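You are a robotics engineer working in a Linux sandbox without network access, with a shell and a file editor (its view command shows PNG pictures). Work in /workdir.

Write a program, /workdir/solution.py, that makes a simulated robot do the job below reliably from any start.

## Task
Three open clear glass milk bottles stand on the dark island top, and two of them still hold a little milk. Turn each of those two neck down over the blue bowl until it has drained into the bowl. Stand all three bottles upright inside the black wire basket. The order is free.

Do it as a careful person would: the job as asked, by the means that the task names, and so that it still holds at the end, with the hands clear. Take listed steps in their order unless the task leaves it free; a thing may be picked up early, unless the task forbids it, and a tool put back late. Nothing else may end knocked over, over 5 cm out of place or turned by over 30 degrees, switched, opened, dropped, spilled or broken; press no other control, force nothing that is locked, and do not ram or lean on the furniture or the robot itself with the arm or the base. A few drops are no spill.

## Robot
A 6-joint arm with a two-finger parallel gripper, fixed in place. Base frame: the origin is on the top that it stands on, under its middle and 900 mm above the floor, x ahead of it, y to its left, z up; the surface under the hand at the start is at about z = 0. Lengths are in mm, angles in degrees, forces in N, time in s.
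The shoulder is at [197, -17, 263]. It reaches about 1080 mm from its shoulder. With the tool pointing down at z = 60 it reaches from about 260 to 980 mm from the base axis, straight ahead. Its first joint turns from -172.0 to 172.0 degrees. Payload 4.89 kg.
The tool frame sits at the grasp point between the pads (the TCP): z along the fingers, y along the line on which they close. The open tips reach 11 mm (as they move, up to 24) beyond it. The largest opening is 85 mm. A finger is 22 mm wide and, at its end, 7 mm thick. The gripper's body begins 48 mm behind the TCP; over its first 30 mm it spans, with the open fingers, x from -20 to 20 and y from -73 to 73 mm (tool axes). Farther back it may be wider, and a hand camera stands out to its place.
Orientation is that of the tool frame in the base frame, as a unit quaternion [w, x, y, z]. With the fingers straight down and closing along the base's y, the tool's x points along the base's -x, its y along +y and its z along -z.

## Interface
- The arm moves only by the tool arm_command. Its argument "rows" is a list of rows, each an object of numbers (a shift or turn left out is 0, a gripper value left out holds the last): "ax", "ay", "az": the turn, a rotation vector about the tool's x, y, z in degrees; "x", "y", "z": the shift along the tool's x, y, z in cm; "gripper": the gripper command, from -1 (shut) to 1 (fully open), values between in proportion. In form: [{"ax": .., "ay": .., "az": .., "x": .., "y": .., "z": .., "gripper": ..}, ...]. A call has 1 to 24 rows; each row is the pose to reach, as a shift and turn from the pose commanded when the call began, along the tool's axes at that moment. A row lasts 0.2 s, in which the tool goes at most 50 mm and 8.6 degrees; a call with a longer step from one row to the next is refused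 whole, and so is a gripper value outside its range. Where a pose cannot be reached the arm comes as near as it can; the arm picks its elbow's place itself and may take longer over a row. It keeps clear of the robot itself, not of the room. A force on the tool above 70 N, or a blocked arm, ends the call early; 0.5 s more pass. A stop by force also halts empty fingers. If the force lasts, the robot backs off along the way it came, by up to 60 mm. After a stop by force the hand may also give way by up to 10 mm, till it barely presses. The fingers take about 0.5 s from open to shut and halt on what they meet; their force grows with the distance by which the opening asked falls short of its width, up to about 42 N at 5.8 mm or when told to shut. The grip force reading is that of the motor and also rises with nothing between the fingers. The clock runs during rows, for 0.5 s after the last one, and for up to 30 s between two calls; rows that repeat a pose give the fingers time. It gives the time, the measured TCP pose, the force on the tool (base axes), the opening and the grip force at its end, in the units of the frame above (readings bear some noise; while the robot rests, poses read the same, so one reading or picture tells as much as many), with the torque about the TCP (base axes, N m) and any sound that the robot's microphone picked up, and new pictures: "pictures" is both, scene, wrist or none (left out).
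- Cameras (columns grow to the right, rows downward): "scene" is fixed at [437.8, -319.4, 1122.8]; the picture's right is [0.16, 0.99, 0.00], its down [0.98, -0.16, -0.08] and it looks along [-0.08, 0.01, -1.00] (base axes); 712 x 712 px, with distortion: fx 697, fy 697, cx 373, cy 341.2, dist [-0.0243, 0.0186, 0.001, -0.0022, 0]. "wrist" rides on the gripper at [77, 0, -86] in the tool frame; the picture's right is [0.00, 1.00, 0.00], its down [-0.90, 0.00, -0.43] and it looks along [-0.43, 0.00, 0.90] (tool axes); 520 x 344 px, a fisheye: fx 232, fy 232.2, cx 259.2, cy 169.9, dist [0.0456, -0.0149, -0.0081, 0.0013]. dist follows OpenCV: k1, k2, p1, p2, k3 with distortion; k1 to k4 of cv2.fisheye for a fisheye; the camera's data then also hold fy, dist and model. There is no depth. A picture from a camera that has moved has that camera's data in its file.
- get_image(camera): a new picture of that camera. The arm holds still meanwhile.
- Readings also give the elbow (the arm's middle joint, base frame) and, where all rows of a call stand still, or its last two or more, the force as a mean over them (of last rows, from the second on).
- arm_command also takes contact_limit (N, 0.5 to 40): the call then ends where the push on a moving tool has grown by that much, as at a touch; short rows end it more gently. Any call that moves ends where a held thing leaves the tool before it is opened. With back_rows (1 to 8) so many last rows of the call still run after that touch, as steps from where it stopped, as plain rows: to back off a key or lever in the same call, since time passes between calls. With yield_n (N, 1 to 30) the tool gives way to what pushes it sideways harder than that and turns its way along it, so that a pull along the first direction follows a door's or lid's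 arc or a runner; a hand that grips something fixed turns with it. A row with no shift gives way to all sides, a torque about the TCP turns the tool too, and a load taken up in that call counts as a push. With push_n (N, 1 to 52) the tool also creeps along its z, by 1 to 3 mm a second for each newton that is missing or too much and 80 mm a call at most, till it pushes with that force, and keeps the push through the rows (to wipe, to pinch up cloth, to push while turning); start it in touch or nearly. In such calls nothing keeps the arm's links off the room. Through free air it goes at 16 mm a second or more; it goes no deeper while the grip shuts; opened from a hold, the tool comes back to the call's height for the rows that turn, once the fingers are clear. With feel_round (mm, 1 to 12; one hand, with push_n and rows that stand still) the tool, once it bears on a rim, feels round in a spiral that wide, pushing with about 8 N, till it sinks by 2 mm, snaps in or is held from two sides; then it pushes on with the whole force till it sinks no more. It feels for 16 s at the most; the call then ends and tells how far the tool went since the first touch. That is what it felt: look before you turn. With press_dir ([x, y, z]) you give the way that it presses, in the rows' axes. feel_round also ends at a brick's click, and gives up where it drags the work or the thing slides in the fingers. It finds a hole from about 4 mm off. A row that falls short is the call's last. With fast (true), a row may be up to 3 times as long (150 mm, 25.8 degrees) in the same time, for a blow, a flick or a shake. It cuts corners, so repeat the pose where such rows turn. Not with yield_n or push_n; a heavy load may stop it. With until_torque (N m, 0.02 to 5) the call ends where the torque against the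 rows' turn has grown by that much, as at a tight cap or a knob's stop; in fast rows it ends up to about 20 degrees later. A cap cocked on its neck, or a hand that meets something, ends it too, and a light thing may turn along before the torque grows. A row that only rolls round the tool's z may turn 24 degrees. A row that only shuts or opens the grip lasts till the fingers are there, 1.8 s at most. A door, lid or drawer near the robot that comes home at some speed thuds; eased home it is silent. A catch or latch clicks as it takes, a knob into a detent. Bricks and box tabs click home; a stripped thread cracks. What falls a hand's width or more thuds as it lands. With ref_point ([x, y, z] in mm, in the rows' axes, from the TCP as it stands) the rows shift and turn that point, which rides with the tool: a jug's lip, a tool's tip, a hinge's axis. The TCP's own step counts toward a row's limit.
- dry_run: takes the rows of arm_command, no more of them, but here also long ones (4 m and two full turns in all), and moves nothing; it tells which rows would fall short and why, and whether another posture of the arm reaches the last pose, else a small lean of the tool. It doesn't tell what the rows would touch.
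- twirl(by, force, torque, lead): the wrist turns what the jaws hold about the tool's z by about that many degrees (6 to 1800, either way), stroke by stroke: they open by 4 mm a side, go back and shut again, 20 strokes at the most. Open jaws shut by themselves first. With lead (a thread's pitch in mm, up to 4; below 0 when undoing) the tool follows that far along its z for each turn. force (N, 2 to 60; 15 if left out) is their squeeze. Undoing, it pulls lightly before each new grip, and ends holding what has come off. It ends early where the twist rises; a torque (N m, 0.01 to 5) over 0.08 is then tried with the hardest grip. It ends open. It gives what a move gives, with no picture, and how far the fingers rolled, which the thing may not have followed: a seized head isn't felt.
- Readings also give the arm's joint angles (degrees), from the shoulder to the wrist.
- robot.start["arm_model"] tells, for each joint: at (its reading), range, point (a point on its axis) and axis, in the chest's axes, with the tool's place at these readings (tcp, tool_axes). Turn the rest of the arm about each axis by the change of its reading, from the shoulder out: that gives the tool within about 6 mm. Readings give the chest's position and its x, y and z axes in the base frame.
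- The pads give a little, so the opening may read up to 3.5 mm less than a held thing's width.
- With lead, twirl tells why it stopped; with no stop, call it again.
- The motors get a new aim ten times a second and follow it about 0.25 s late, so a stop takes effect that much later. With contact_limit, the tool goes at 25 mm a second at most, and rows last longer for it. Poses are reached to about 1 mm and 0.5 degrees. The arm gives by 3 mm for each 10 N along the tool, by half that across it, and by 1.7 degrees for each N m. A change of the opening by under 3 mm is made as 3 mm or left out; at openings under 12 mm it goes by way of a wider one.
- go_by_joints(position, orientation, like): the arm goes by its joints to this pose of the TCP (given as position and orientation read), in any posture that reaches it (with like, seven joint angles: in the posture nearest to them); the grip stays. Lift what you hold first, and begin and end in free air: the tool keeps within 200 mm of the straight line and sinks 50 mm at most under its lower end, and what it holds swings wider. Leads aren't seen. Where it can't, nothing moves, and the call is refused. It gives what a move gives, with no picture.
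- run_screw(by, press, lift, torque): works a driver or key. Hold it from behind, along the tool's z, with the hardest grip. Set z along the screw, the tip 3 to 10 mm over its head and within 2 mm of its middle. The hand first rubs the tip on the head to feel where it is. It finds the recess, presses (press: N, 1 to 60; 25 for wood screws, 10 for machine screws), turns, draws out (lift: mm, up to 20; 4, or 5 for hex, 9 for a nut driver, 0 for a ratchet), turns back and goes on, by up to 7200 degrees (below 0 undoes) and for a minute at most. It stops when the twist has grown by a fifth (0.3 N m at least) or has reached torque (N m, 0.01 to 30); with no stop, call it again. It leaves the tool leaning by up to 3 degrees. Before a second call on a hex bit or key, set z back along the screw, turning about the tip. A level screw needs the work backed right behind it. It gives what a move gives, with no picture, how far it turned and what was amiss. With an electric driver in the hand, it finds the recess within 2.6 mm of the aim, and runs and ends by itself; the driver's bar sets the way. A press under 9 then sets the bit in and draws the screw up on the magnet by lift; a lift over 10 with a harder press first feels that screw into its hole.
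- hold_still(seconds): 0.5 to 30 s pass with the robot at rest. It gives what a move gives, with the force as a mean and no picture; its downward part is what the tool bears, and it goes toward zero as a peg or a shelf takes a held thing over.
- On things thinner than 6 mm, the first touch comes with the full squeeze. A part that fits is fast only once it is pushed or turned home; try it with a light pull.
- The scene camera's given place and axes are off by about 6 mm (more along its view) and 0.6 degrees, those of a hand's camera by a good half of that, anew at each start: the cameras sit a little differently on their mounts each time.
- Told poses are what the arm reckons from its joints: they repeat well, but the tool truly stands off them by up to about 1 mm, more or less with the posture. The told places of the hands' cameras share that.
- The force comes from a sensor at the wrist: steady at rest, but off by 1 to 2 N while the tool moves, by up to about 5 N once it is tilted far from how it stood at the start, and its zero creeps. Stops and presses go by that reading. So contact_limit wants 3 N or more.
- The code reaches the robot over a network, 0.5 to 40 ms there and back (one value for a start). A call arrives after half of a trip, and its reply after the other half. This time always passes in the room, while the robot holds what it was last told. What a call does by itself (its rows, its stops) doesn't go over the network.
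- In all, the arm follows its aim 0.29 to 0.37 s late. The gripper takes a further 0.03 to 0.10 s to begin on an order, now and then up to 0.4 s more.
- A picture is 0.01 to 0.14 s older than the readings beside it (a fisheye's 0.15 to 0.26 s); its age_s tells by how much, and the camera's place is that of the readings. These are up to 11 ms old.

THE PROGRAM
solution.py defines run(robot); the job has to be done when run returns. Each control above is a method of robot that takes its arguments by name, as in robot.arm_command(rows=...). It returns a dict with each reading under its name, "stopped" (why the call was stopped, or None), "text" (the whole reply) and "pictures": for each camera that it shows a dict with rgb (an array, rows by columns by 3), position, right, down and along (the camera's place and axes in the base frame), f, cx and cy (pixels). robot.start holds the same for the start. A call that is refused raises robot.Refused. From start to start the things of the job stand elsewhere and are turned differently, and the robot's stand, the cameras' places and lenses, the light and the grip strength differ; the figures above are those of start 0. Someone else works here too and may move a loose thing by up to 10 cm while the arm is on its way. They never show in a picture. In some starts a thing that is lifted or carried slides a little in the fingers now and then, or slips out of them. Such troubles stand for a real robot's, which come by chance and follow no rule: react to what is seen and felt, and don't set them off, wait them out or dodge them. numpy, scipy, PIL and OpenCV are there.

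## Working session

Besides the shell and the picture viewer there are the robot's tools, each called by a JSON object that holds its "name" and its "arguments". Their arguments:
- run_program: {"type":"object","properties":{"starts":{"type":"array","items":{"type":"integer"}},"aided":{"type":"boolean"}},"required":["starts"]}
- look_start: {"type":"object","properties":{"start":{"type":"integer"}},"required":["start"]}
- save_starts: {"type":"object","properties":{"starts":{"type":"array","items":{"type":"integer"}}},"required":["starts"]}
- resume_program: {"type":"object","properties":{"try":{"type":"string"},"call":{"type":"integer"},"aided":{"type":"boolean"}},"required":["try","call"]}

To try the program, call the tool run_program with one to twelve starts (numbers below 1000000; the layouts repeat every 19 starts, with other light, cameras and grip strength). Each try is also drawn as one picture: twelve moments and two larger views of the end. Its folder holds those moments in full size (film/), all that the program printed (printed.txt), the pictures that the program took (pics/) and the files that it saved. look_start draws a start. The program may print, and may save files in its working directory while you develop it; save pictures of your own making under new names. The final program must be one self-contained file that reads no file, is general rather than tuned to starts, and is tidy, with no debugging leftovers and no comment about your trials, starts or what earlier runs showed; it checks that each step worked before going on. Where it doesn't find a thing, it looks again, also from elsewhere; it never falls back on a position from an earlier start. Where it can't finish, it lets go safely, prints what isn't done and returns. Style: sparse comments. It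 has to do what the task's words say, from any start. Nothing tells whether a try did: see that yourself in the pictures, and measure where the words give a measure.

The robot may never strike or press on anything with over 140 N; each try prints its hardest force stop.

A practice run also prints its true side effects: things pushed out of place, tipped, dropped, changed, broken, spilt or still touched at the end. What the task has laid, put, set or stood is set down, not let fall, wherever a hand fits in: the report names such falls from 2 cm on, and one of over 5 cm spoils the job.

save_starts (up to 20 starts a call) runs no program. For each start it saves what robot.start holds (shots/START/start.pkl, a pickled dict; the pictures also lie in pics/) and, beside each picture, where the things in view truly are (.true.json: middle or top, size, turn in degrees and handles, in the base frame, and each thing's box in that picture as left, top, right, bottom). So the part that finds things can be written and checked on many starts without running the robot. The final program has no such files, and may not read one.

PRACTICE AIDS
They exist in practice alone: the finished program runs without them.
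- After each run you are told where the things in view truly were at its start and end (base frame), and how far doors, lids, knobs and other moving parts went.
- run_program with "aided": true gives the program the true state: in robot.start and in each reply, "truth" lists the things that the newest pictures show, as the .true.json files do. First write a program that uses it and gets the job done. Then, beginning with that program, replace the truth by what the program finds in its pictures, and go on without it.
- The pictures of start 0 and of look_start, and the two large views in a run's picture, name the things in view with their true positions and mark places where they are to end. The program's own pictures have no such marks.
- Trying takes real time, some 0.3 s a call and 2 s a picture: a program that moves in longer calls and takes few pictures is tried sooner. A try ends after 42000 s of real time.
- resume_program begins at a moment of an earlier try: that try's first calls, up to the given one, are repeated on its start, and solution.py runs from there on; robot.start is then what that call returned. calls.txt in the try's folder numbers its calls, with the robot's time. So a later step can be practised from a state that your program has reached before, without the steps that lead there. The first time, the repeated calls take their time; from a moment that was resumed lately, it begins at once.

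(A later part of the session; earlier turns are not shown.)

```bash
cd /workdir/dev; cat p1_kin.py p2_vision.py
```

```text
"""Drain two glass milk bottles into the blue bowl and stand all three in the wire basket.

Glass and black wire hardly show on the dark granite, so each wrist picture is
laid over the scene camera's picture of the top: the granite cancels, and the
outlines of what stands on it remain. A bottle is poured by its body, where its
weight can't twist it, then set down and taken to the basket by its neck.
Lengths are in mm and angles in degrees, in the base frame.
"""
import itertools
from types import SimpleNamespace

import cv2
import numpy as np
from scipy.ndimage import distance_transform_edt, map_coordinates
from scipy.optimize import least_squares
from scipy.spatial.transform import Rotation, Slerp

# Things
BOTTLE_Z, BOTTLE_R = np.array([(0, 34), (25, 34.5), (60, 36.2), (110, 37), (160, 21.8), (190, 21.8)], float).T
BOTTLE_H = 190.0
BOWL_R, BOWL_H = 72.0, 59.0
BASKET_RINGS = np.linspace((114, 81.3, 2), (170, 122, 73), 5)  # half axes and height, from floor to rim
BASKET_FLOOR = 5.0

# Robot
AXIS = np.array([60.0, 0.0, 263.0])
UPPER, FORE, SIDE, WRIST, TOOL = 425.0, 392.0, 134.0, 100.0, 242.1
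Q_MIN = np.array([-96, -60, 16, -58, 11, -171])
Q_MAX = np.array([118, 100, 152, 262, 166, 171])
TOOL_DOWN = np.diag([-1.0, 1.0, -1.0])
TOOL_LEVEL = np.array([[0, 0, 1], [0, -1, 0], [1, 0, 0]], float)
CAMERA_AT = np.array([77.0, 0.0, -86.0])
STAND = np.array([(60, 0, z, 85) for z in (120, 180, 240)] + [(-94, -156, z, 40) for z in range(120, 1100, 50)], float)

# Handling
HOVER_Z, TRAVEL_Z, LIFT = 235.0, 340.0, 232.0
CLUTTER_H, TALLEST = 125.0, 280.0
SLOTS = np.array([(-60, -20), (60, -20), (0, 39)], float)


class Trouble(Exception):
    """A step did not go as planned."""


# ---------------------------------------------------------------- kinematics

def rot(axis, degrees):
    a = np.radians(np.asarray(degrees, float))
    i, j = (axis + 1) % 3, (axis + 2) % 3
    R = np.zeros(a.shape + (3, 3))
    R[..., axis, axis] = 1
    R[..., i, i] = R[..., j, j] = np.cos(a)
    R[..., j, i] = np.sin(a)
    R[..., i, j] = -np.sin(a)
    return R


def unit(degrees):
    a = np.radians(degrees)
    return np.stack([np.cos(a), np.sin(a)], -1)


def bearing(xy):
    return np.degrees(np.arctan2(xy[1] - AXIS[1], xy[0] - AXIS[0]))


def tool_axes(heading, pitch, roll=0.0):
    """Fingers toward heading, pitch below level; at roll 0 the camera is on top."""
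    return rot(2, heading) @ rot(1, pitch) @ TOOL_LEVEL @ rot(2, roll)


def arm_points(q):
    """Shoulder, elbow, first wrist joint and wrist centre, and the arm's sideways axis."""
    turn = rot(2, q[..., 0])
    out, side, up = turn[..., 0], turn[..., 1], turn[..., 2]
    a, b = np.radians(q[..., 1:2]), np.radians(q[..., 1:2] + q[..., 2:3])
    c = b - np.radians(q[..., 3:4])
    elbow = AXIS + UPPER * (np.sin(a) * out + np.cos(a) * up)
    wrist = elbow + FORE * (np.sin(b) * out + np.cos(b) * up)
    centre = wrist + SIDE * side + WRIST * (np.cos(c) * out - np.sin(c) * up)
    return AXIS + 0 * side, elbow, wrist, centre, side


def forward(q):
    R = (rot(2, q[..., 0]) @ rot(1, q[..., 1] + q[..., 2] - q[..., 3])
         @ rot(0, 90 - q[..., 4]) @ TOOL_DOWN @ rot(2, q[..., 5]))
    return arm_points(q)[3] + TOOL * R[..., 2], R


def inverse(p, R):
    """Joint angles in the elbow-up posture; NaN where out of reach."""
    c = p - TOOL * R[..., 2] - AXIS
    r = np.hypot(c[..., 0], c[..., 1])
    with np.errstate(invalid="ignore"):
        q1 = np.arctan2(c[..., 1], c[..., 0]) - np.arcsin(SIDE / r)
        M = rot(2, -np.degrees(q1)) @ R @ TOOL_DOWN
        lean = np.arctan2(M[..., 0, 2], M[..., 2, 2])
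        u = np.sqrt(r * r - SIDE ** 2) - WRIST * np.cos(lean)
        v = c[..., 2] + WRIST * np.sin(lean)
        q3 = np.arccos((u * u + v * v - UPPER ** 2 - FORE ** 2) / (2 * UPPER * FORE))
        q2 = np.arctan2(u, v) - np.arctan2(FORE * np.sin(q3), UPPER + FORE * np.cos(q3))
        q5 = np.arccos(np.clip(-M[..., 1, 2], -1, 1))
    q6 = -np.arctan2(M[..., 1, 0], M[..., 1, 1])
    return np.degrees(np.stack([q1, q2, q3, q2 + q3 - lean, q5, q6], -1))


def in_range(q):
    return ((q > Q_MIN) & (q < Q_MAX)).all(-1)


def arm_balls(q):
    """Balls (x, y, z, radius) around the arm's links, shoulder first."""
    shoulder, elbow, wrist, centre, side = arm_points(q)
    bend = wrist + SIDE * side
    links = [(shoulder, shoulder + 165 * side, 66, 4),
             (shoulder + 138 * side, elbow + 138 * side, 56, 10),
             (elbow + 165 * side, elbow - 15 * side, 66, 5),
             (elbow + 7 * side, wrist + 7 * side, 46, 11),
             (wrist - 12 * side, bend, 50, 5),
             (bend - 0.15 * (centre - bend), centre + 0.12 * (centre - bend), 50, 4)]
    return np.stack([np.concatenate([a + (b - a) * t, np.full(a.shape[:-1] + (1,), r)], -1)
                     for a, b, r, n in links for t in np.linspace(0, 1, n)], -2)


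def hand_balls(opening):
    """Balls around the hand, in the tool frame: five for the wrist, two for the camera, then the rest."""
    half = opening / 2
    balls = [(0, 0, z, 41) for z in (-115, -145, -175, -205)]
    balls += [(0, 0, -242, 52), (80, 0, -96, 22), (55, 0, -108, 16), (-40, 0, -90, 20), (-40, 0, -110, 20)]
    for s in (-1, 1):
        balls += [(0, s * (half + 6), z, 12) for z in (10, -5, -20)]
        balls += [(0, s * (half + 15), -35, 16), (0, s * (38 + half / 2), -60, 18),
                  (0, s * 55, -82, 20), (0, s * 20, -72, 25)]
    return np.array(balls, float)


OPEN_HAND = hand_balls(85)


class Grip:
    """A hold on an upright bottle: its height, the fingers' slope, how short of the middle, and the width."""

    def __init__(self, z, pitch, short, width):
        self.z, self.pitch, self.short, self.width = z, pitch, short, width
        self.ahead, _, self.up = tool_axes(0, pitch)

    def at(self, xy, z, heading):
        return np.r_[xy - self.short * unit(heading), z, heading, self.pitch, 0]

    def peek(self, xy, z, heading):
        """A pose near the way down from which the camera sees the bottle a little from the side."""
        camera = CAMERA_AT @ self.ahead - self.short
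        return self.at(xy + (np.copysign(95, camera) - camera) * unit(heading), z, heading)

    def on_axis(self, z, slid):
        """Points of the held bottle's axis, in the tool frame."""
        return self.short * self.ahead + np.multiply.outer(z - self.z - slid, self.up)

    def balls(self, slid=0.0):
        """Balls around the hand and the held bottle, in the tool frame."""
        z, r = np.array([(22, 41), (50, 39), (80, 39), (108, 39), (135, 32), (158, 25), (178, 25)], float).T
        return np.vstack([hand_balls(self.width), np.c_[self.on_axis(z, slid), r]])


NECK, BODY = Grip(186, 75, 2, 43), Grip(87, 26, 4, 71)


def placed(balls, p, R):
    centres = p[..., None, :] + balls[:, :3] @ np.swapaxes(R, -1, -2)
    return np.concatenate([centres, np.broadcast_to(balls[:, 3:], centres.shape[:-1] + (1,))], -1)


# -------------------------------------------------------------------- cameras

RES, FULL = 1.5, 10000  # the maps' cell size, and the whole number that stands for 1 in them
AREA = (0, 1080, -960, 720)


def blur(image, sigma):
    return cv2.GaussianBlur(image, (0, 0), sigma)


def disc(radius):
    return cv2.getStructuringElement(cv2.MORPH_ELLIPSE, (2 * radius + 1,) * 2)


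def grid(x0, x1, y0, y1, step):
    return np.stack(np.meshgrid(np.arange(x0, x1, step), np.arange(y0, y1, step), indexing="ij"), -1).astype(float)


def square(xy, reach, step):
    return grid(xy[0] - reach, xy[0] + reach + step / 2, xy[1] - reach, xy[1] + reach + step / 2, step)


def piecewise(function, xy):
    """Apply a function to many places, a few thousand at a time to spare memory."""
    flat = xy.reshape(-1, 2)
    return np.concatenate([function(flat[i:i + 4000]) for i in range(0, len(flat), 4000)]).reshape(xy.shape[:-1])


def lookup(image, rows, columns):
    """Bilinear lookup at arrays of any shape; zero outside."""
    shape, n = rows.shape, rows.size
    maps = [np.resize(a.astype(np.float32), (n // 1024 + 1, 1024)) for a in (columns, rows)]
    found = cv2.remap(image, *maps, cv2.INTER_LINEAR)
    return found.reshape((-1,) + image.shape[2:])[:n].reshape(shape + image.shape[2:])


class View:
    """A picture, its camera's pose and the pixels that the robot does not hide."""

    OPEN = np.array([(78, 198), (78, 260), (95, 305), (0, 310), (0, 350), (260, 350), (260, 270), (160, 250), (115, 198)])
    NARROW = np.array([(43, 194), (49, 245), (46, 320), (0, 320), (0, 350), (260, 350), (260, 290), (95, 240), (66, 194)])

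    def __init__(self, picture, q, grip=None):
        self.lens = {k: picture[k] for k in ("f", "fy", "cx", "cy", "dist", "model")}
        axes = np.stack([picture["right"], picture["down"], picture["along"]], 1)
        self.told = np.array(picture["position"], float), Rotation.from_matrix(axes).as_matrix()
        self.C, self.R = self.told
        self.rgb = picture["rgb"].astype(np.float32)
        h, w = self.rgb.shape[:2]
        mask = np.zeros((h, w), np.uint8)
        mask[3:-3, 3:-3] = 1
        if picture["model"] == "fisheye":
            v, u = np.mgrid[:h, :w]
            mask[np.hypot(u - picture["cx"], v - picture["cy"]) > 250] = 0
            finger = self.OPEN + (self.NARROW - self.OPEN) * ((85 - grip.width) / 42 if grip else 0)
            for s in (-1, 1):
                cv2.fillPoly(mask, [(finger * [s, 1] + [w // 2, 0]).astype(np.int32)], 0)
        else:
            hand = grip.balls() if grip else OPEN_HAND
            for ball in np.vstack([arm_balls(q), placed(hand, *forward(q))]):
                depth = (ball[:3] - self.C) @ self.R[:, 2]
                u, v = self.project(ball[:3])
                if depth > ball[3] and max(abs(u), abs(v)) < 1e4:
                    cv2.circle(mask, (int(u), int(v)), int(1.1 * picture["f"] * (ball[3] + 16) / depth), 0, -1)
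        self.mask = mask.astype(np.float32)
        bright = self.rgb.max(-1)[mask > 0]
        self.level = np.median(bright[bright < np.percentile(bright, 10) + 100])

    def correct(self, x):
        """Shift (mm) and turn (degrees) the told pose along the camera's own axes."""
        C, R = self.told
        self.C, self.R = C + R @ x[:3], R @ Rotation.from_rotvec(x[3:], degrees=True).as_matrix()

    def project(self, points):
        x, y, z = np.moveaxis(np.float32(points - self.C) @ np.float32(self.R), -1, 0)
        k = [float(k) for k in self.lens["dist"]]
        if self.lens["model"] == "fisheye":
            r = np.hypot(x, y) + 1e-9
            t = np.arctan2(r, z)
            s = t * np.polyval(np.float32([k[3], k[2], k[1], k[0], 1]), t * t) / r
            u, v = x * s, y * s
        else:
            x, y = x / z, y / z
            r2 = x * x + y * y
            s = np.polyval(np.float32([k[4], k[1], k[0], 1]), r2)
            u = x * s + 2 * k[2] * x * y + k[3] * (r2 + 2 * x * x)
            v = y * s + k[2] * (r2 + 2 * y * y) + 2 * k[3] * x * y
        return self.lens["f"] * u + self.lens["cx"], self.lens["fy"] * v + self.lens["cy"]

    def colours(self, xy, z=0.0):
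        """Colours at a 2D array of level points, and where they are valid."""
        u, v = np.float32(self.project(np.concatenate([xy, np.full_like(xy[..., :1], z)], -1)))
        steep = np.linalg.norm(xy - self.C[:2], axis=-1) < 1.75 * (self.C[2] - z)
        valid = (cv2.remap(self.mask, u, v, cv2.INTER_LINEAR) > 0.99) & steep
        return cv2.remap(self.rgb, u, v, cv2.INTER_CUBIC, borderMode=cv2.BORDER_REPLICATE), valid

    def rays(self, xy):
        return (np.c_[xy, np.zeros(len(xy))] - self.C) @ self.R

    def ground(self, rays):
        d = rays @ self.R.T
        return self.C[:2] - d[:, :2] * self.C[2] / d[:, 2:]

    def behind(self, xy, z):
        """The point of the top that lies behind a point at height z."""
        return self.C[:2] + (xy - self.C[:2]) * (self.C[2] / (self.C[2] - z))

    def at(self, image, xy):
        return lookup(image, (xy[..., 0] - self.origin[0]) / RES, (xy[..., 1] - self.origin[1]) / RES) / np.float32(FULL)

    def compare(self, scene):
        """Subtract the scene camera's picture of the top and map the edges, wires and bare spots that remain."""
        xy = square(self.C, 560, 16)
        shared = np.vstack([xy[self.colours(xy)[1] & scene.colours(xy)[1]], self.C[:2]])
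        self.origin, end = shared.min(0) - 24, shared.max(0) + 24
        xy = np.float32(grid(self.origin[0], end[0], self.origin[1], end[1], RES))
        seen, valid = self.colours(xy)
        known, known_valid = scene.colours(xy)
        valid = cv2.erode((valid & known_valid).astype(np.uint8), disc(3)) > 0
        dark = valid & (known.max(-1) < 150) & (seen.max(-1) < 170)
        self.edges, self.wires = np.zeros((2,) + seen.shape, np.int16)
        self.bare = np.zeros(valid.shape, np.int16)
        if dark.sum() < 2000:
            return
        seen = blur(seen, 0.7)
        self.level = np.median(seen[dark].max(-1))
        expected = imitate(seen, known, np.float32(((xy - self.C[:2]) ** 2).sum(-1, keepdims=True) / self.C[2] ** 2), dark)
        rest = seen - expected

        gx, gy = cv2.Sobel(rest, -1, 0, 1), cv2.Sobel(rest, -1, 1, 0)
        xx, yy, xy = (gx * gx).sum(-1), (gy * gy).sum(-1), (gx * gy).sum(-1)
        total = xx + yy + 8 * np.percentile((xx + yy)[dark], 40)
        self.edges[valid] = FULL * (np.stack([xx - yy, 2 * xy, total], -1) / total[..., None])[valid]

        red = blur(rest[..., 0], 0.8)
        xx, yy, xy = cv2.Sobel(red, -1, 0, 2), cv2.Sobel(red, -1, 2, 0), cv2.Sobel(red, -1, 1, 1)
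        size = np.hypot(xx - yy, 2 * xy)
        black = blur(seen.max(-1), 1.5) < 1.3 * self.level
        weight = (xx + yy > 0) * black / (size + 3 * np.percentile(size[dark], 40))
        self.wires[valid] = FULL * np.stack([(xx - yy) * weight, 2 * xy * weight, np.ones_like(weight)], -1)[valid]

        a, b = (blur(image[..., 1], 0.8) - blur(image[..., 1], 3) for image in (expected, seen))
        aa, bb, ab = (blur(product, 3.5) for product in (a * a, b * b, a * b))
        alike = ab > 0.72 * np.sqrt(aa * bb + 1e-6) + 0.02 * np.median(aa[dark])
        near = blur(np.abs(rest).max(-1) / (blur(expected.max(-1), 3) + self.level), 1.5) < 0.2
        self.bare[cv2.erode((valid & alike & near).astype(np.uint8), disc(2)) > 0] = FULL
        return rest, expected, valid


def imitate(seen, known, far, where):
    """The known picture with the colours and the sharpness of the seen one."""
    fine, middle, coarse = (blur(known, s) for s in (0.9, 1.8, 3.2))
    detail = np.stack([(fine - middle)[..., 1], (middle - coarse)[..., 1], middle[..., 1]], -1)
    terms = np.concatenate([middle, np.ones_like(far), far, detail[..., :2], far * detail], -1)
    some = np.flatnonzero(where)[::7]
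    a, b = terms.reshape(where.size, -1)[some], seen.reshape(-1, 3)[some]
    use = np.ones(len(a), bool)
    for _ in range(5):
        fit = np.linalg.lstsq(a[use], b[use], rcond=None)[0]
        miss = np.abs(b - a @ fit).max(-1)
        use = miss < 1.5 * np.median(miss)
    return terms @ np.float32(fit)


def speckles(view, xy):
    rgb, valid = view.colours(xy)
    grey = rgb @ np.float32([0.5, 0.4, 0.1])
    return blur(grey, 1.0) - blur(grey, 3.5), valid


def match_granite(scene, view, reach, half=16):
    """Rays of both cameras to the same patches of granite."""
    step = 2.0
    xy = square(view.C, 560, step)
    (a, a_valid), (b, b_valid) = speckles(scene, xy), speckles(view, xy)
    whole = cv2.erode((a_valid & b_valid).astype(np.uint8), np.ones((2 * half + 1,) * 2))
    n = int(reach / step)
    pairs = []
    for i, j in itertools.product(range(half + n, len(a) - half - n - 1, 18), repeat=2):
        patch = b[i - half:i + half + 1, j - half:j + half + 1]
        if not whole[i, j] or patch.std() > 12:
            continue
        around = a[i - half - n:i + half + n + 1, j - half - n:j + half + n + 1]
        c = cv2.matchTemplate(around, patch, cv2.TM_CCOEFF_NORMED)
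        _, top, _, (v, u) = cv2.minMaxLoc(c)
        if top < 0.65 or min(u, v) == 0 or max(u, v) == 2 * n:
            continue
        below, above = np.array([c[u - 1, v], c[u, v - 1]]), np.array([c[u + 1, v], c[u, v + 1]])
        bend = 2 * top - below - above
        if bend.min() > 0.06:
            pairs.append((xy[i, j] + step * (np.array([u, v]) - n + (above - below) / (2 * bend)), xy[i, j]))
    pairs = np.array(pairs).reshape(-1, 2, 2)
    return scene.rays(pairs[:, 0]), view.rays(pairs[:, 1])


SCENE_SLACK = np.array([8, 8, 12, 0.8, 0.8, 0.8])
MOUNT_SLACK = np.array([4, 4, 4, 0.5, 0.5, 0.5])
POSE_SLACK = np.array([0.6, 0.6, 0.6, 0.08, 0.08, 0.08])


def calibrate(scene, views):
    """Correct both cameras so that all views agree on the granite; returns the wrist mount's error."""
    slack = np.r_[SCENE_SLACK, MOUNT_SLACK, np.tile(POSE_SLACK, len(views))]
    x = np.zeros(len(slack))

    def misfit(x, matches):
        scene.correct(x[:6])
        for view, own in zip(views, x[12:].reshape(-1, 6)):
            view.correct(x[6:12] + own)
        gaps = [(scene.ground(a) - view.ground(b)).ravel() for view, (a, b) in zip(views, matches)]
        return np.concatenate(gaps + [x / slack])

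    for reach in (44, 8):
        matches = [match_granite(scene, view, reach) for view in views]
        x = least_squares(misfit, x, args=(matches,), loss="soft_l1", x_scale=slack, max_nfev=20).x
        misfit(x, matches)
    return x[6:12]


def register(scene, view, mount):
    """Bring one more wrist view into line with the calibrated scene camera."""
    view.correct(mount)
    a, b = match_granite(scene, view, 12)

    def misfit(x):
        view.correct(mount + x)
        return np.r_[(scene.ground(a) - view.ground(b)).ravel(), x / (2 * POSE_SLACK)]

    misfit(least_squares(misfit, np.zeros(6), loss="soft_l1", x_scale=POSE_SLACK, max_nfev=15).x)


def merge(scene, newer):
    """Take over what a newer scene picture shows."""
    both = (scene.mask * newer.mask > 0) & (scene.rgb.max(-1) < 150)
    gain = np.median(scene.rgb[both] + 5, 0) / np.median(newer.rgb[both] + 5, 0) if both.sum() > 1000 else 1
    share = np.where(scene.mask > 0, blur(cv2.erode(newer.mask, disc(10)), 4) * newer.mask, newer.mask)[..., None]
    scene.rgb = ((1 - share) * scene.rgb + share * gain * newer.rgb).astype(np.float32)
    scene.mask = np.maximum(scene.mask, newer.mask)



def forget(scene, xy):
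    """Drop the part of the scene picture where a bottle has stood."""
    cv2.fillPoly(scene.mask, [np.int32(np.stack(scene.project(np.c_[xy + 46 * unit(np.arange(0, 360, 20)), np.full(18, 8)]), 1))], 0)
```

```bash
cd /workdir/dev; cat p3_find.py; cat p4*.py
```

```text
# -------------------------------------------------------------------- finding

def points(c):
    return np.stack([c.real, c.imag], -1)


def across(field, normal):
    """How well a field of doubled directions agrees with the normals."""
    doubled = normal * normal
    return field[..., 0] * doubled.real + field[..., 1] * doubled.imag


def climb(score, start, steps):
    """Best point on ever finer grids; steps holds (reach, step) pairs."""
    for reach, step in steps:
        axes = [a + np.arange(-r, r + s / 2, s) for a, r, s in np.broadcast(start, reach, step)]
        tried = np.stack(np.meshgrid(*axes), -1).reshape(-1, len(axes))
        values = score(tried)
        start = tried[values.argmax()]
    return start, values.max()


def summits(values, xy, count, apart):
    values = values.copy()
    for _ in range(count):
        top = xy[np.unravel_index(values.argmax(), values.shape)]
        values[np.linalg.norm((xy - top)[..., :2], axis=-1) < apart] = -np.inf
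        yield top


def bottle_outline(C, xy, lift):
    """A bottle's outline as cast on the top from C: points, normals, scale and weights."""
    p = (xy[:, :1] - C[0] + 1j * (xy[:, 1:] - C[1])).astype(np.complex64)
    away = p / (np.abs(p) + 1e-3)
    z = np.repeat(np.arange(24, 186, 8), 2)
    r, above = (np.interp(z + dz, BOTTLE_Z, BOTTLE_R) for dz in (0, 1))
    cos = np.clip(-np.float32(r + (above - r) * (C[2] - lift - z)) / (np.abs(p) + 1e-3), -1, 1)
    sin = np.sqrt(1 - cos * cos)
    weight = np.minimum(1, sin * np.abs(p) / np.float32(0.7 * (C[2] - lift - z))) * (np.abs(cos) < 0.95)
    mouth = np.exp(1j * np.radians(np.arange(0, 360, 22.5))).astype(np.complex64)
    normal = away * np.hstack([cos + 1j * sin * np.resize(np.float32([1, -1]), len(z)), mouth + 0 * p])
    scale = np.float32(C[2] / (C[2] - lift - np.r_[z, np.full(len(mouth), BOTTLE_H - 2)]))
    cast = (p + np.float32(np.r_[r, 20.7 - 0.9 * mouth.real]) * normal) * scale + complex(*C[:2])
    return cast, normal, scale, np.pad(weight, ((0, 0), (0, len(mouth))), constant_values=1)


def bottle_score(views, xy, lift=0.0):
    """Edges on a bottle's outline, less the edges just outside it."""
    total, count = np.zeros((2,) + xy.shape[:-1])
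    for view in views:
        near = np.linalg.norm(xy - view.C[:2], axis=-1) < 560
        if near.any():
            cast, normal, scale, weight = bottle_outline(view.C, xy[near], lift)
            on, off = (view.at(view.edges, points(cast + gap * scale * normal)) for gap in (0, 4.5))
            weight *= on[..., 2] * off[..., 2]
            off[:, -16:] = 0
            total[near] += (across(on - off, normal) * weight).sum(-1)
            count[near] += weight.sum(-1)
    return total / (count + 100)


def patch(views, xy, z, reach):
    """The colours that the views show around a point, as a multiple of the granite's brightness."""
    seen = [(view.colours(square(xy, reach, reach / 3), z), view.level) for view in views]
    return np.concatenate([rgb[valid] / level for (rgb, valid), level in seen] + [np.zeros((1, 3))])


def holds_milk(views, xy):
    return np.percentile(patch(views, xy, 9, 16).min(-1), 35) > 1.7


def opaque(views, xy):
    return np.percentile(patch(views, xy, 90, 14).max(-1), 25) > 1.9


def find_bottles(views, xy, count):
    """Bottles on a grid of places, as (score, place), best first."""
    soft = [SimpleNamespace(C=view.C, at=view.at, edges=blur(view.edges, 1)) for view in views]
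    coarse = piecewise(lambda c: bottle_score(soft, c), xy)
    fits = [climb(lambda c: bottle_score(views, c), start, [(4.5, 1.5), (1, 0.5)])
            for start in summits(coarse, xy, count, 28)]
    fits = [(score + 0.15 * round_score(views, xy[None], MILK, 4)[0][0], xy) for xy, score in fits if not opaque(views, xy)]
    found = []
    for score, xy in sorted(fits, key=lambda fit: -fit[0]):
        if all(np.linalg.norm(xy - other) > 70 for _, other in found):
            found.append((score, xy))
    return found


def blue(rgb, level):
    return ((rgb[..., 2] - rgb[..., 0]) / (rgb[..., 2] + rgb[..., 0] + 20) - 0.04) / 0.14


def white(rgb, level):
    return (rgb.min(-1) / level - 1.2) / 0.7


BOWL, MILK = (blue, BOWL_R - 2, BOWL_H - 1), (white, 35, 16)


def round_score(views, xy, kind, width):
    """A round thing's colour just inside its edge and none just outside, and how much of the edge is in view."""
    colour, radius, z = kind
    ring = unit(np.arange(0, 360, 7.5))
    total = count = 0
    for view in views:
        (a, a_valid), (b, b_valid) = (view.colours(xy[:, None] + (radius + d) * ring, z) for d in (-width, width))
        contrast = np.clip(colour(a, view.level), 0, 1) - np.clip(colour(b, view.level), 0, 1)
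        total, count = total + (contrast * (a_valid & b_valid)).sum(-1), count + (a_valid & b_valid).sum(-1)
    return total / (count + 12), count / len(ring)


def find_round(views, xy, kind):
    start = next(summits(piecewise(lambda c: round_score(views, c, kind, 9)[0], xy), xy, 1, 0))
    xy, _ = climb(lambda c: round_score(views, c, kind, 3)[0], start, [(12, 2), (2, 0.5)])
    return xy, round_score(views, xy[None], kind, 6)[0][0]


def moved_to(views, xy, kind):
    """Where a round thing is now, if it has plainly left xy."""
    (before,), (seen,) = round_score(views, xy[None], kind, 6)
    now, score = find_round(views, square(xy, 120, 8), kind)
    return now if seen > 0.25 and score > max(0.3, 1.5 * before) else xy


def bottle_near(view, xy, reach):
    """The best place for a bottle near xy in one close view, and its score."""
    def score(c):
        return bottle_score([view], c) + 0.15 * round_score([view], c, MILK, 4)[0]

    return climb(score, xy, [(reach, 1.5), (1, 0.5)])


def lifted_by(view, xy, grip):
    """How far above the top the held bottle hangs."""
    lifts = np.arange(0, 46.0)
    if grip is BODY:
        scores = [round_score([view], square(xy, 4, 2).reshape(-1, 2), (white, 35, 16 + lift), 3)[0].max() for lift in lifts]
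    else:
        scores = [bottle_score([view], square(xy, 4, 1), lift=lift).max() for lift in lifts]
    return lifts[np.argmax(scores)]


def ring_points(pose, ring, count=90):
    """Points on and beside one of the basket's rings, for poses (x, y, yaw), and their signed normals."""
    t = np.linspace(0, 2 * np.pi, count, endpoint=False)
    a, b, _ = ring
    turn = np.exp(1j * np.radians(pose[..., 2:]))
    normal = b * np.cos(t) + 1j * a * np.sin(t)
    normal = turn * normal / np.abs(normal)
    on = turn * (a * np.cos(t) + 1j * b * np.sin(t))
    beside = on + 6 * np.resize([1, -1], count) * normal
    return pose[..., None, :2] + points(np.concatenate([on, beside], -1)), np.concatenate([normal, 1j * normal], -1)


def basket_score(views, pose):
    """Dark lines along the basket's rings and none between them."""
    total, count = 0, 200
    for ring in BASKET_RINGS:
        xy, normal = ring_points(pose, ring)
        for view in views:
            found = view.at(view.wires, view.behind(xy, ring[2]))
            total, count = total + across(found, normal).sum(-1), count + found[..., 2].sum(-1)
    return 2 * total / count


def find_basket(views, around=None):
    step = 3
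    xy = grid(*AREA, step) if around is None else square(around, 310, step)
    yaws = np.arange(0, 180, 4)
    match = np.zeros(xy.shape[:2] + yaws.shape, np.float32)
    for ring in BASKET_RINGS:
        field = sum(view.at(blur(view.wires, 0.8), view.behind(xy, ring[2])) for view in views)
        field = field[..., :2] / (field[..., 2:] + 1)
        for i, yaw in enumerate(yaws):
            on, normal = ring_points(np.array([0, 0, yaw]), ring, 720)
            kernel = np.zeros((123, 123, 2), np.float32)
            np.add.at(kernel, tuple(np.round(on / step).astype(int).T + 61), points(normal * normal))
            for k in (0, 1):
                match[..., i] += cv2.filter2D(field[..., k], -1, kernel[..., k], borderType=cv2.BORDER_CONSTANT)
    poses = np.dstack([xy, yaws[match.argmax(-1)]])
    fits = [climb(lambda c: basket_score(views, c), pose, [(3, 1.5), (1, 0.5)])
            for pose in summits(match.max(-1), poses, 4, 12)]
    return max(fits, key=lambda fit: fit[1])



def basket_near(views, pose):
    """The basket's pose now, which is the given one unless another fits much better."""
    before = climb(lambda c: basket_score(views, c), pose, [(3, 1.5)])[1]
    now, score = find_basket(views, pose[:2])
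    if max(score, before) < 0.04:
        raise Trouble("the basket is not where it was")
    return now if score > 1.4 * before else pose

# --------------------------------------------------------------------- motion

def pose(c):
    """TCP position and axes for (x, y, z, heading, pitch, roll)."""
    c = np.asarray(c, float)
    return c[..., :3], tool_axes(c[..., 3], c[..., 4], c[..., 5])


def between(stops, count=40):
    stops = np.asarray(stops, float)
    return np.concatenate([np.linspace(a, b, count, endpoint=False) for a, b in zip(stops, stops[1:])] + [stops[-1:]])


class Arm:
    def __init__(self, robot):
        self.robot, self.opening = robot, 1.0
        self.read(robot.start)
        self.aim = self.p, self.R

    def read(self, reply):
        self.reply = reply
        self.p = np.array(reply["position"], float)
        self.R = Rotation.from_quat(np.roll(reply["orientation"], -1)).as_matrix()
        self.q = np.delete(np.array(reply["joint angles"], float), 2)
        self.width = reply["gripper_width"]

    def send(self, ps, Rs, **options):
        p0, R0 = self.aim
        shifts, turns = (ps - p0) @ R0 / 10, Rotation.from_matrix(R0.T @ Rs).as_rotvec(degrees=True)
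        rows = [dict(zip(("x", "y", "z", "ax", "ay", "az", "gripper"), map(float, (*s, *t, self.opening))))
                for s, t in zip(shifts, turns)]
        try:
            self.read(self.robot.arm_command(rows=rows, **options))
        except self.robot.Refused as refusal:
            return f"refused: {refusal}"
        stopped = self.reply["stopped"] or ("out of reach" if "out of reach" in self.reply["text"] else None)
        self.aim = (self.p, self.R) if stopped else (ps[-1], Rs[-1])
        return stopped

    def follow(self, ps, Rs, step=42, turn=7, **options):
        """Run along a dense path at up to step (mm) and turn (degrees) a row; returns why it stopped, if it did."""
        ps, Rs = np.concatenate([self.aim[0][None], ps]), np.concatenate([self.aim[1][None], Rs])
        turns = Rotation.from_matrix(Rs)
        joints = np.nan_to_num(np.abs(np.diff(inverse(ps, Rs), axis=0))).max(1)
        rows = np.max([np.linalg.norm(np.diff(ps, axis=0), axis=1) / step, np.minimum(joints, 40) / 9,
                       np.degrees((turns[:-1].inv() * turns[1:]).magnitude()) / turn], 0)
        rows = np.r_[0, np.cumsum(rows + 1e-6)]
        ease = np.minimum(np.arange(np.ceil(rows[-1]) + 2) + 1, 3)
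        ease = np.cumsum(np.minimum(ease, ease[::-1]))
        at = np.minimum(ease / ease[-1] * rows[-1], rows[-1])
        ps, Rs = np.stack([np.interp(at, rows, a) for a in ps.T], 1), Slerp(rows, turns)(at).as_matrix()
        for part in np.array_split(np.arange(len(at)), -(-len(at) // 24)):
            stopped = self.send(ps[part], Rs[part], **options)
            if stopped:
                return stopped

    def stay(self, rows=1, **options):
        self.send(np.tile(self.aim[0], (rows, 1)), np.tile(self.aim[1], (rows, 1, 1)), **options)
        self.aim = self.p, self.R

    def set_opening(self, width):
        self.opening = float(np.clip(width / 42.5 - 1, -1, 1))
        self.stay()
```

```bash
cd /workdir/dev; cat p5_plan.py
```

```text
# ------------------------------------------------------------------- planning

def beyond(sideways, above):
    """Distance from an upright solid, given the distances from its side and its top."""
    return np.where((sideways > 0) & (above > 0), np.hypot(sideways, above), np.maximum(sideways, above))


class Bottle:
    def __init__(self, xy, milk):
        self.xy, self.milk, self.handled = xy, milk, False


class Room:
    """Where the things stand, and the space that the pictures show to be free."""

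    CELL = 8

    def __init__(self, scene, views, bottles, bowl, basket):
        self.bottles, self.bowl, self.basket = bottles, bowl, basket
        xy, levels = grid(*AREA, self.CELL), np.arange(self.CELL / 2, 400, self.CELL)
        free = np.stack([sum(view.at(view.bare, eye.behind(xy, z)) for view in views for eye in (view, scene))
                         for z in levels[levels < TALLEST + 20]], -1) > 0.9
        low = np.count_nonzero(levels < CLUTTER_H)
        sure = np.where(free[..., :low], 0, levels[:low] + self.CELL / 2).max(-1)
        maybe = sure + (sure >= CLUTTER_H) * self.CELL * np.cumprod(~free[..., low:], -1).sum(-1)
        off = np.min([np.linalg.norm(xy - bowl, axis=-1) - BOWL_R, self.off_basket(xy)]
                     + [np.linalg.norm(xy - bottle.xy, axis=-1) - 40 for bottle in bottles], 0)

        def clutter(height):
            height = np.float32(height * (off > 12))
            return np.where(off < 45, cv2.morphologyEx(height, cv2.MORPH_OPEN, disc(2)), height)

        self.sure, self.maybe = (
            np.minimum(self.CELL * (distance_transform_edt(levels > clutter(height)[..., None]) - 0.5), levels)
            for height in (sure, maybe))
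        dark = blur(scene.colours(xy)[0].max(-1), 1) < 1.6 * scene.level
        self.granite = self.CELL * distance_transform_edt((clutter(sure) < 20) & (dark | (off < 20)))

    def in_basket_frame(self, xy):
        return (xy - self.basket[:2]) @ rot(2, self.basket[2])[:2, :2]

    def off_basket(self, xy):
        return (np.linalg.norm(self.in_basket_frame(xy) / (195, 125), axis=-1) - 1) * 125

    def in_basket(self, xy):
        return self.off_basket(xy) < -40

    def waiting(self):
        return [bottle for bottle in self.bottles if bottle.milk or not self.in_basket(bottle.xy)]

    def others(self, bottle):
        return [other.xy for other in self.bottles if other is not bottle]

    def distance(self, field, balls):
        cells = (balls[..., :3] - (AREA[0], AREA[2], self.CELL / 2)) / self.CELL
        found = map_coordinates(field, np.moveaxis(cells, -1, 0), order=1, mode="nearest")
        return found + np.maximum(balls[..., 2] - 400, 0) - balls[..., 3]

    def gap(self, balls, others):
        """The least distance of the balls from anything, with bottles standing at others."""
        xy, z = balls[..., :2], balls[..., 2]
        gaps = [beyond(np.linalg.norm(xy - self.bowl, axis=-1) - BOWL_R, z - BOWL_H), beyond(self.off_basket(xy), z - 106)]
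        for other in others:
            gaps.append(beyond(np.linalg.norm(xy - other, axis=-1) - np.interp(z - 8, BOTTLE_Z, BOTTLE_R), z - BOTTLE_H - 3))
        return np.minimum(np.min(gaps, 0) - balls[..., 3], self.distance(self.sure, balls)).min(-1)


def apart(a, b):
    return (np.linalg.norm(a[:, :, None, :3] - b[:, None, :, :3], axis=-1) - a[:, :, None, 3] - b[:, None, :, 3]).min()


def heading_of(R):
    return np.degrees(np.arctan2(R[..., 1, 2], R[..., 0, 2]))


def path_cost(path, hand, room=None, others=()):
    """How bad a dense path of poses is; infinite where the arm can't follow it freely."""
    q = inverse(*path)
    if not in_range(q).all() or np.abs(np.diff(q, axis=0)).max(initial=0) > 40:
        return np.inf
    # Beyond this heading a level hand would have to swing through the forearm.
    if room and (((heading_of(path[1]) - q[:, 0]) % 360 > 250) & (path[1][:, 2, 2] > -0.7)).any():
        return np.inf
    arm, hand = arm_balls(q), placed(hand, *path)
    outer = np.concatenate([arm[:, 19:], hand], 1)
    own = min(apart(hand, arm[:, :19]), apart(hand[:, 7:], arm[:, 19:35]), apart(hand[:, 5:7], arm[:, 19:35]) + 16,
              apart(outer, STAND[None]), apart(arm[:, 6:19], STAND[None, 3:]), apart(arm[:, 30:], arm[:, :12]))
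    if room:
        gap, unseen = room.gap(outer, others).min(), np.maximum(10 - room.distance(room.maybe, outer), 0).sum(-1).max()
    else:
        gap, unseen = (outer[..., 2] - outer[..., 3]).min() - TALLEST, 0
    strain = np.maximum(20 - np.minimum(q - Q_MIN, Q_MAX - q), 0).max(0).sum() + 2 * max(35 - own, 0)
    return 2 * max(25 - gap, 0) + 0.08 * unseen + 0.5 * strain if gap > 4 and own > 23 else np.inf


def best_of(options):
    return min(options, key=lambda option: option[0], default=(np.inf, None))


def cheapest(options, what):
    cost, choice = best_of(options)
    if not np.isfinite(cost):
        raise Trouble(f"there is no free way {what}")
    return choice


def reach(room, grip, xy, others):
    """The cost and the best heading for taking or leaving a bottle at xy from above."""
    def way(heading):
        return pose([grip.peek(xy, z, heading) for z in (TRAVEL_Z, HOVER_Z)]
                    + [grip.at(xy, z, heading) for z in np.linspace(grip.z, grip.z + LIFT, 9)])

    return best_of((path_cost(way(heading), OPEN_HAND, room, others) + 0.03 * abs(turn - 150), heading)
                   for turn in range(16, 348, 8) for heading in [bearing(xy) + turn])


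def free_spot(room, grip, near, others):
    """A place on bare granite where both grips fit, and the heading for leaving a bottle there."""
    xy = np.vstack([near, square(near, 400, 16).reshape(-1, 2)])
    clear = np.minimum(lookup(np.float32(room.granite), *((xy - AREA[::2]) / room.CELL).T),
                       room.gap(np.c_[xy, np.full(len(xy), 58), np.zeros(len(xy))][:, None], others))
    merit = np.where(clear > 48, -np.linalg.norm(xy - near, axis=1), -np.inf)
    options = []
    for spot in summits(merit, xy, 24, 50):
        fits = {kind: reach(room, kind, spot, others) for kind in (NECK, BODY)}
        options.append((fits[NECK][0] + fits[BODY][0] + 0.03 * np.linalg.norm(spot - near), (spot, fits[grip][1])))
        if options[-1][0] < 20:
            break
    return cheapest(options, "to set the bottle down")


def next_slot(room, others):
    """The place in the basket to fill next and the heading for it, so that the rest can still be filled."""
    inside = [xy for xy in others if room.in_basket(xy)]
    floor = ring_points(room.basket, BASKET_RINGS[0])[0][:90]

    def spare(xy, around):
        wall = np.linalg.norm(xy[:, None] - floor, axis=-1).min(1) - 35
        return np.min([wall] + [np.linalg.norm(xy - other, axis=1) - 77 for other in around], 0)

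    options = []
    for side in (1, -1):
        slots = list(room.basket[:2] + SLOTS * side @ rot(2, room.basket[2])[:2, :2].T)
        for xy in inside:
            slots.pop(np.linalg.norm(slots - xy, axis=1).argmin())
        *later, farthest = sorted(slots, key=lambda xy: np.linalg.norm(xy - AXIS[:2]))
        xy, room_left = climb(lambda c: spare(c, inside + later), farthest, [(10, 1)])
        cost, heading = reach(room, NECK, xy, others)
        cost += sum(min(reach(room, NECK, slot, others + [xy])[0], 300) for slot in later)
        if room_left > -3:
            options.append((cost - 10 * room_left, (xy, heading)))
    return cheapest(options, "into the basket")


TILTS = np.arange(0, 146, 5.0)
BRINK, MIDFLOW, DRAINED = np.searchsorted(TILTS, (80, 95, 115))


def pours(room, others, slid):
    """Costs and paths for rolling the held bottle neck down with its mouth low over the bowl."""
    hand, heights = BODY.balls(slid), np.arange(92, 360, 4.0)
    options = []
    for turn, side, slope in itertools.product(range(20, 280, 10), (1, -1), (12, 22, 31)):
        pitch = np.interp(TILTS, (0, 60, 115, 145), (BODY.pitch, slope, slope, 6))
        (c0, s0), (c1, s1) = unit(BODY.pitch), unit(pitch).T
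        roll = side * np.degrees(np.arccos(np.clip((unit(TILTS)[:, 0] - s0 * s1) / (c0 * c1), -1, 1)))
        c = np.stack(np.broadcast_arrays(0, 0, 0, bearing(room.bowl) + turn, pitch, roll), 1)
        R = pose(c)[1]
        c[:, :2] = room.bowl - 10 * (R @ BODY.up)[MIDFLOW, :2] - (R @ BODY.on_axis(BOTTLE_H, slid))[:, :2]
        if not in_range(inverse(c[:DRAINED, :3] + (0, 0, 160), R[:DRAINED])).all():
            continue
        gaps = room.gap(placed(hand, c[:, None, :3] + heights[:, None] * (0, 0, 1), R[:, None]), others)
        z = np.where(gaps > 11, heights[0], heights + 4).max(1) + np.interp(TILTS, (0, 65), (25, 0))
        z[:MIDFLOW + 1] = np.maximum.accumulate(z[MIDFLOW::-1])[::-1]
        z[MIDFLOW:] = np.maximum.accumulate(z[MIDFLOW:])
        for short, rise in itertools.product((0, 2, 4), (0, 50)):
            path = (c + np.outer(z + np.interp(TILTS, (115, 140), (0, rise)), np.eye(6)[2]))[:len(c) - short]
            top = np.r_[path[0, :2], max(BODY.z + LIFT, path[0, 2]), path[0, 3:]]
            cost = path_cost(pose(np.vstack([between([top, path[0]], 3), path])), hand, room, others)
            options.append((cost + 2 * z[BRINK + 1:DRAINED - 1].mean() + 0.15 * path[-1, 2] + 12 * short, (top, path)))
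    return options


def next_bottle(room):
    """The bottle to take next and the grip for it; one that can't be taken by its body is first moved by its neck."""
    options = [(reach(room, NECK, bottle.xy, room.others(bottle))[0], (bottle, NECK))
               for bottle in room.waiting() if not bottle.milk]
    if not np.isfinite(best_of(options)[0]):
        for bottle in (bottle for bottle in room.bottles if bottle.milk):
            cost = reach(room, BODY, bottle.xy, room.others(bottle))[0]
            grip = BODY if cost < 45 or (bottle.handled and np.isfinite(cost)) else NECK
            options.append((min(cost, 45) + best_of(pours(room, room.others(bottle), 0))[0], (bottle, grip)))
    return cheapest(options, "to a bottle")


def carry_paths(start, end):
    """Ways round the base that keep the bottle upright."""
    pitch = end[4]
    length = TOOL * np.cos(np.radians(pitch))

    def folded(c):
        swing = inverse(*pose(c))[0]
        return np.r_[swing, (c[:2] - AXIS[:2] - length * unit(c[3])) @ unit(swing), (c[3] - swing) % 360, c[2]]

    a, b = folded(start), folded(end)
    for stops in [[a, b]] + [[a, np.r_[a[0], out, a[2:]], np.r_[b[0], out, b[2:]], b] for out in (560, 640, 480, 700)]:
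        swing, out, turn, z = between(stops, 60).T
        xy = AXIS[:2] + out[:, None] * unit(swing) + SIDE * unit(swing + 90) + length * unit(swing + turn)
        yield pose(np.c_[xy, z, swing + turn, pitch + 0 * z, 0 * z])


def travel_paths(start, end):
    """Ways of the empty hand between two sets of joint angles, the plainest first."""
    swing = [np.r_[q[0], 15, 75, 85, 90, q[5]] for q in (start, end)]
    for stops in ([start, end], [start, np.mean(swing, 0), end], [start, *swing, end]):
        p, R = forward(between(stops))
        for arch in (0, 50, 110):
            yield p + np.outer(np.sin(np.linspace(0, np.pi, len(p))), (0, 0, arch)), R


def camera_pose(xy, z, heading, pitch):
    return np.r_[np.r_[xy, z] - tool_axes(heading, pitch) @ CAMERA_AT, heading, pitch, 0]


def look_poses(xy, wanted):
    """Poses that show a thing at xy from about the wanted headings."""
    poses = [camera_pose(xy - 170 * unit(heading), 435, heading, 45) for heading in range(0, 360, 10)]
    costs = np.array([path_cost(pose([c]), OPEN_HAND) for c in poses])
    chosen = []
    for heading in wanted:
        turned = np.abs((np.arange(0, 360, 10) - heading + 180) % 360 - 180)
        i = np.argmin(costs + turned)
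        if np.isfinite(costs[i]):
            chosen.append(poses[i])
            costs[np.arange(i - 4, i + 5) % 36] = np.inf
    return chosen
```

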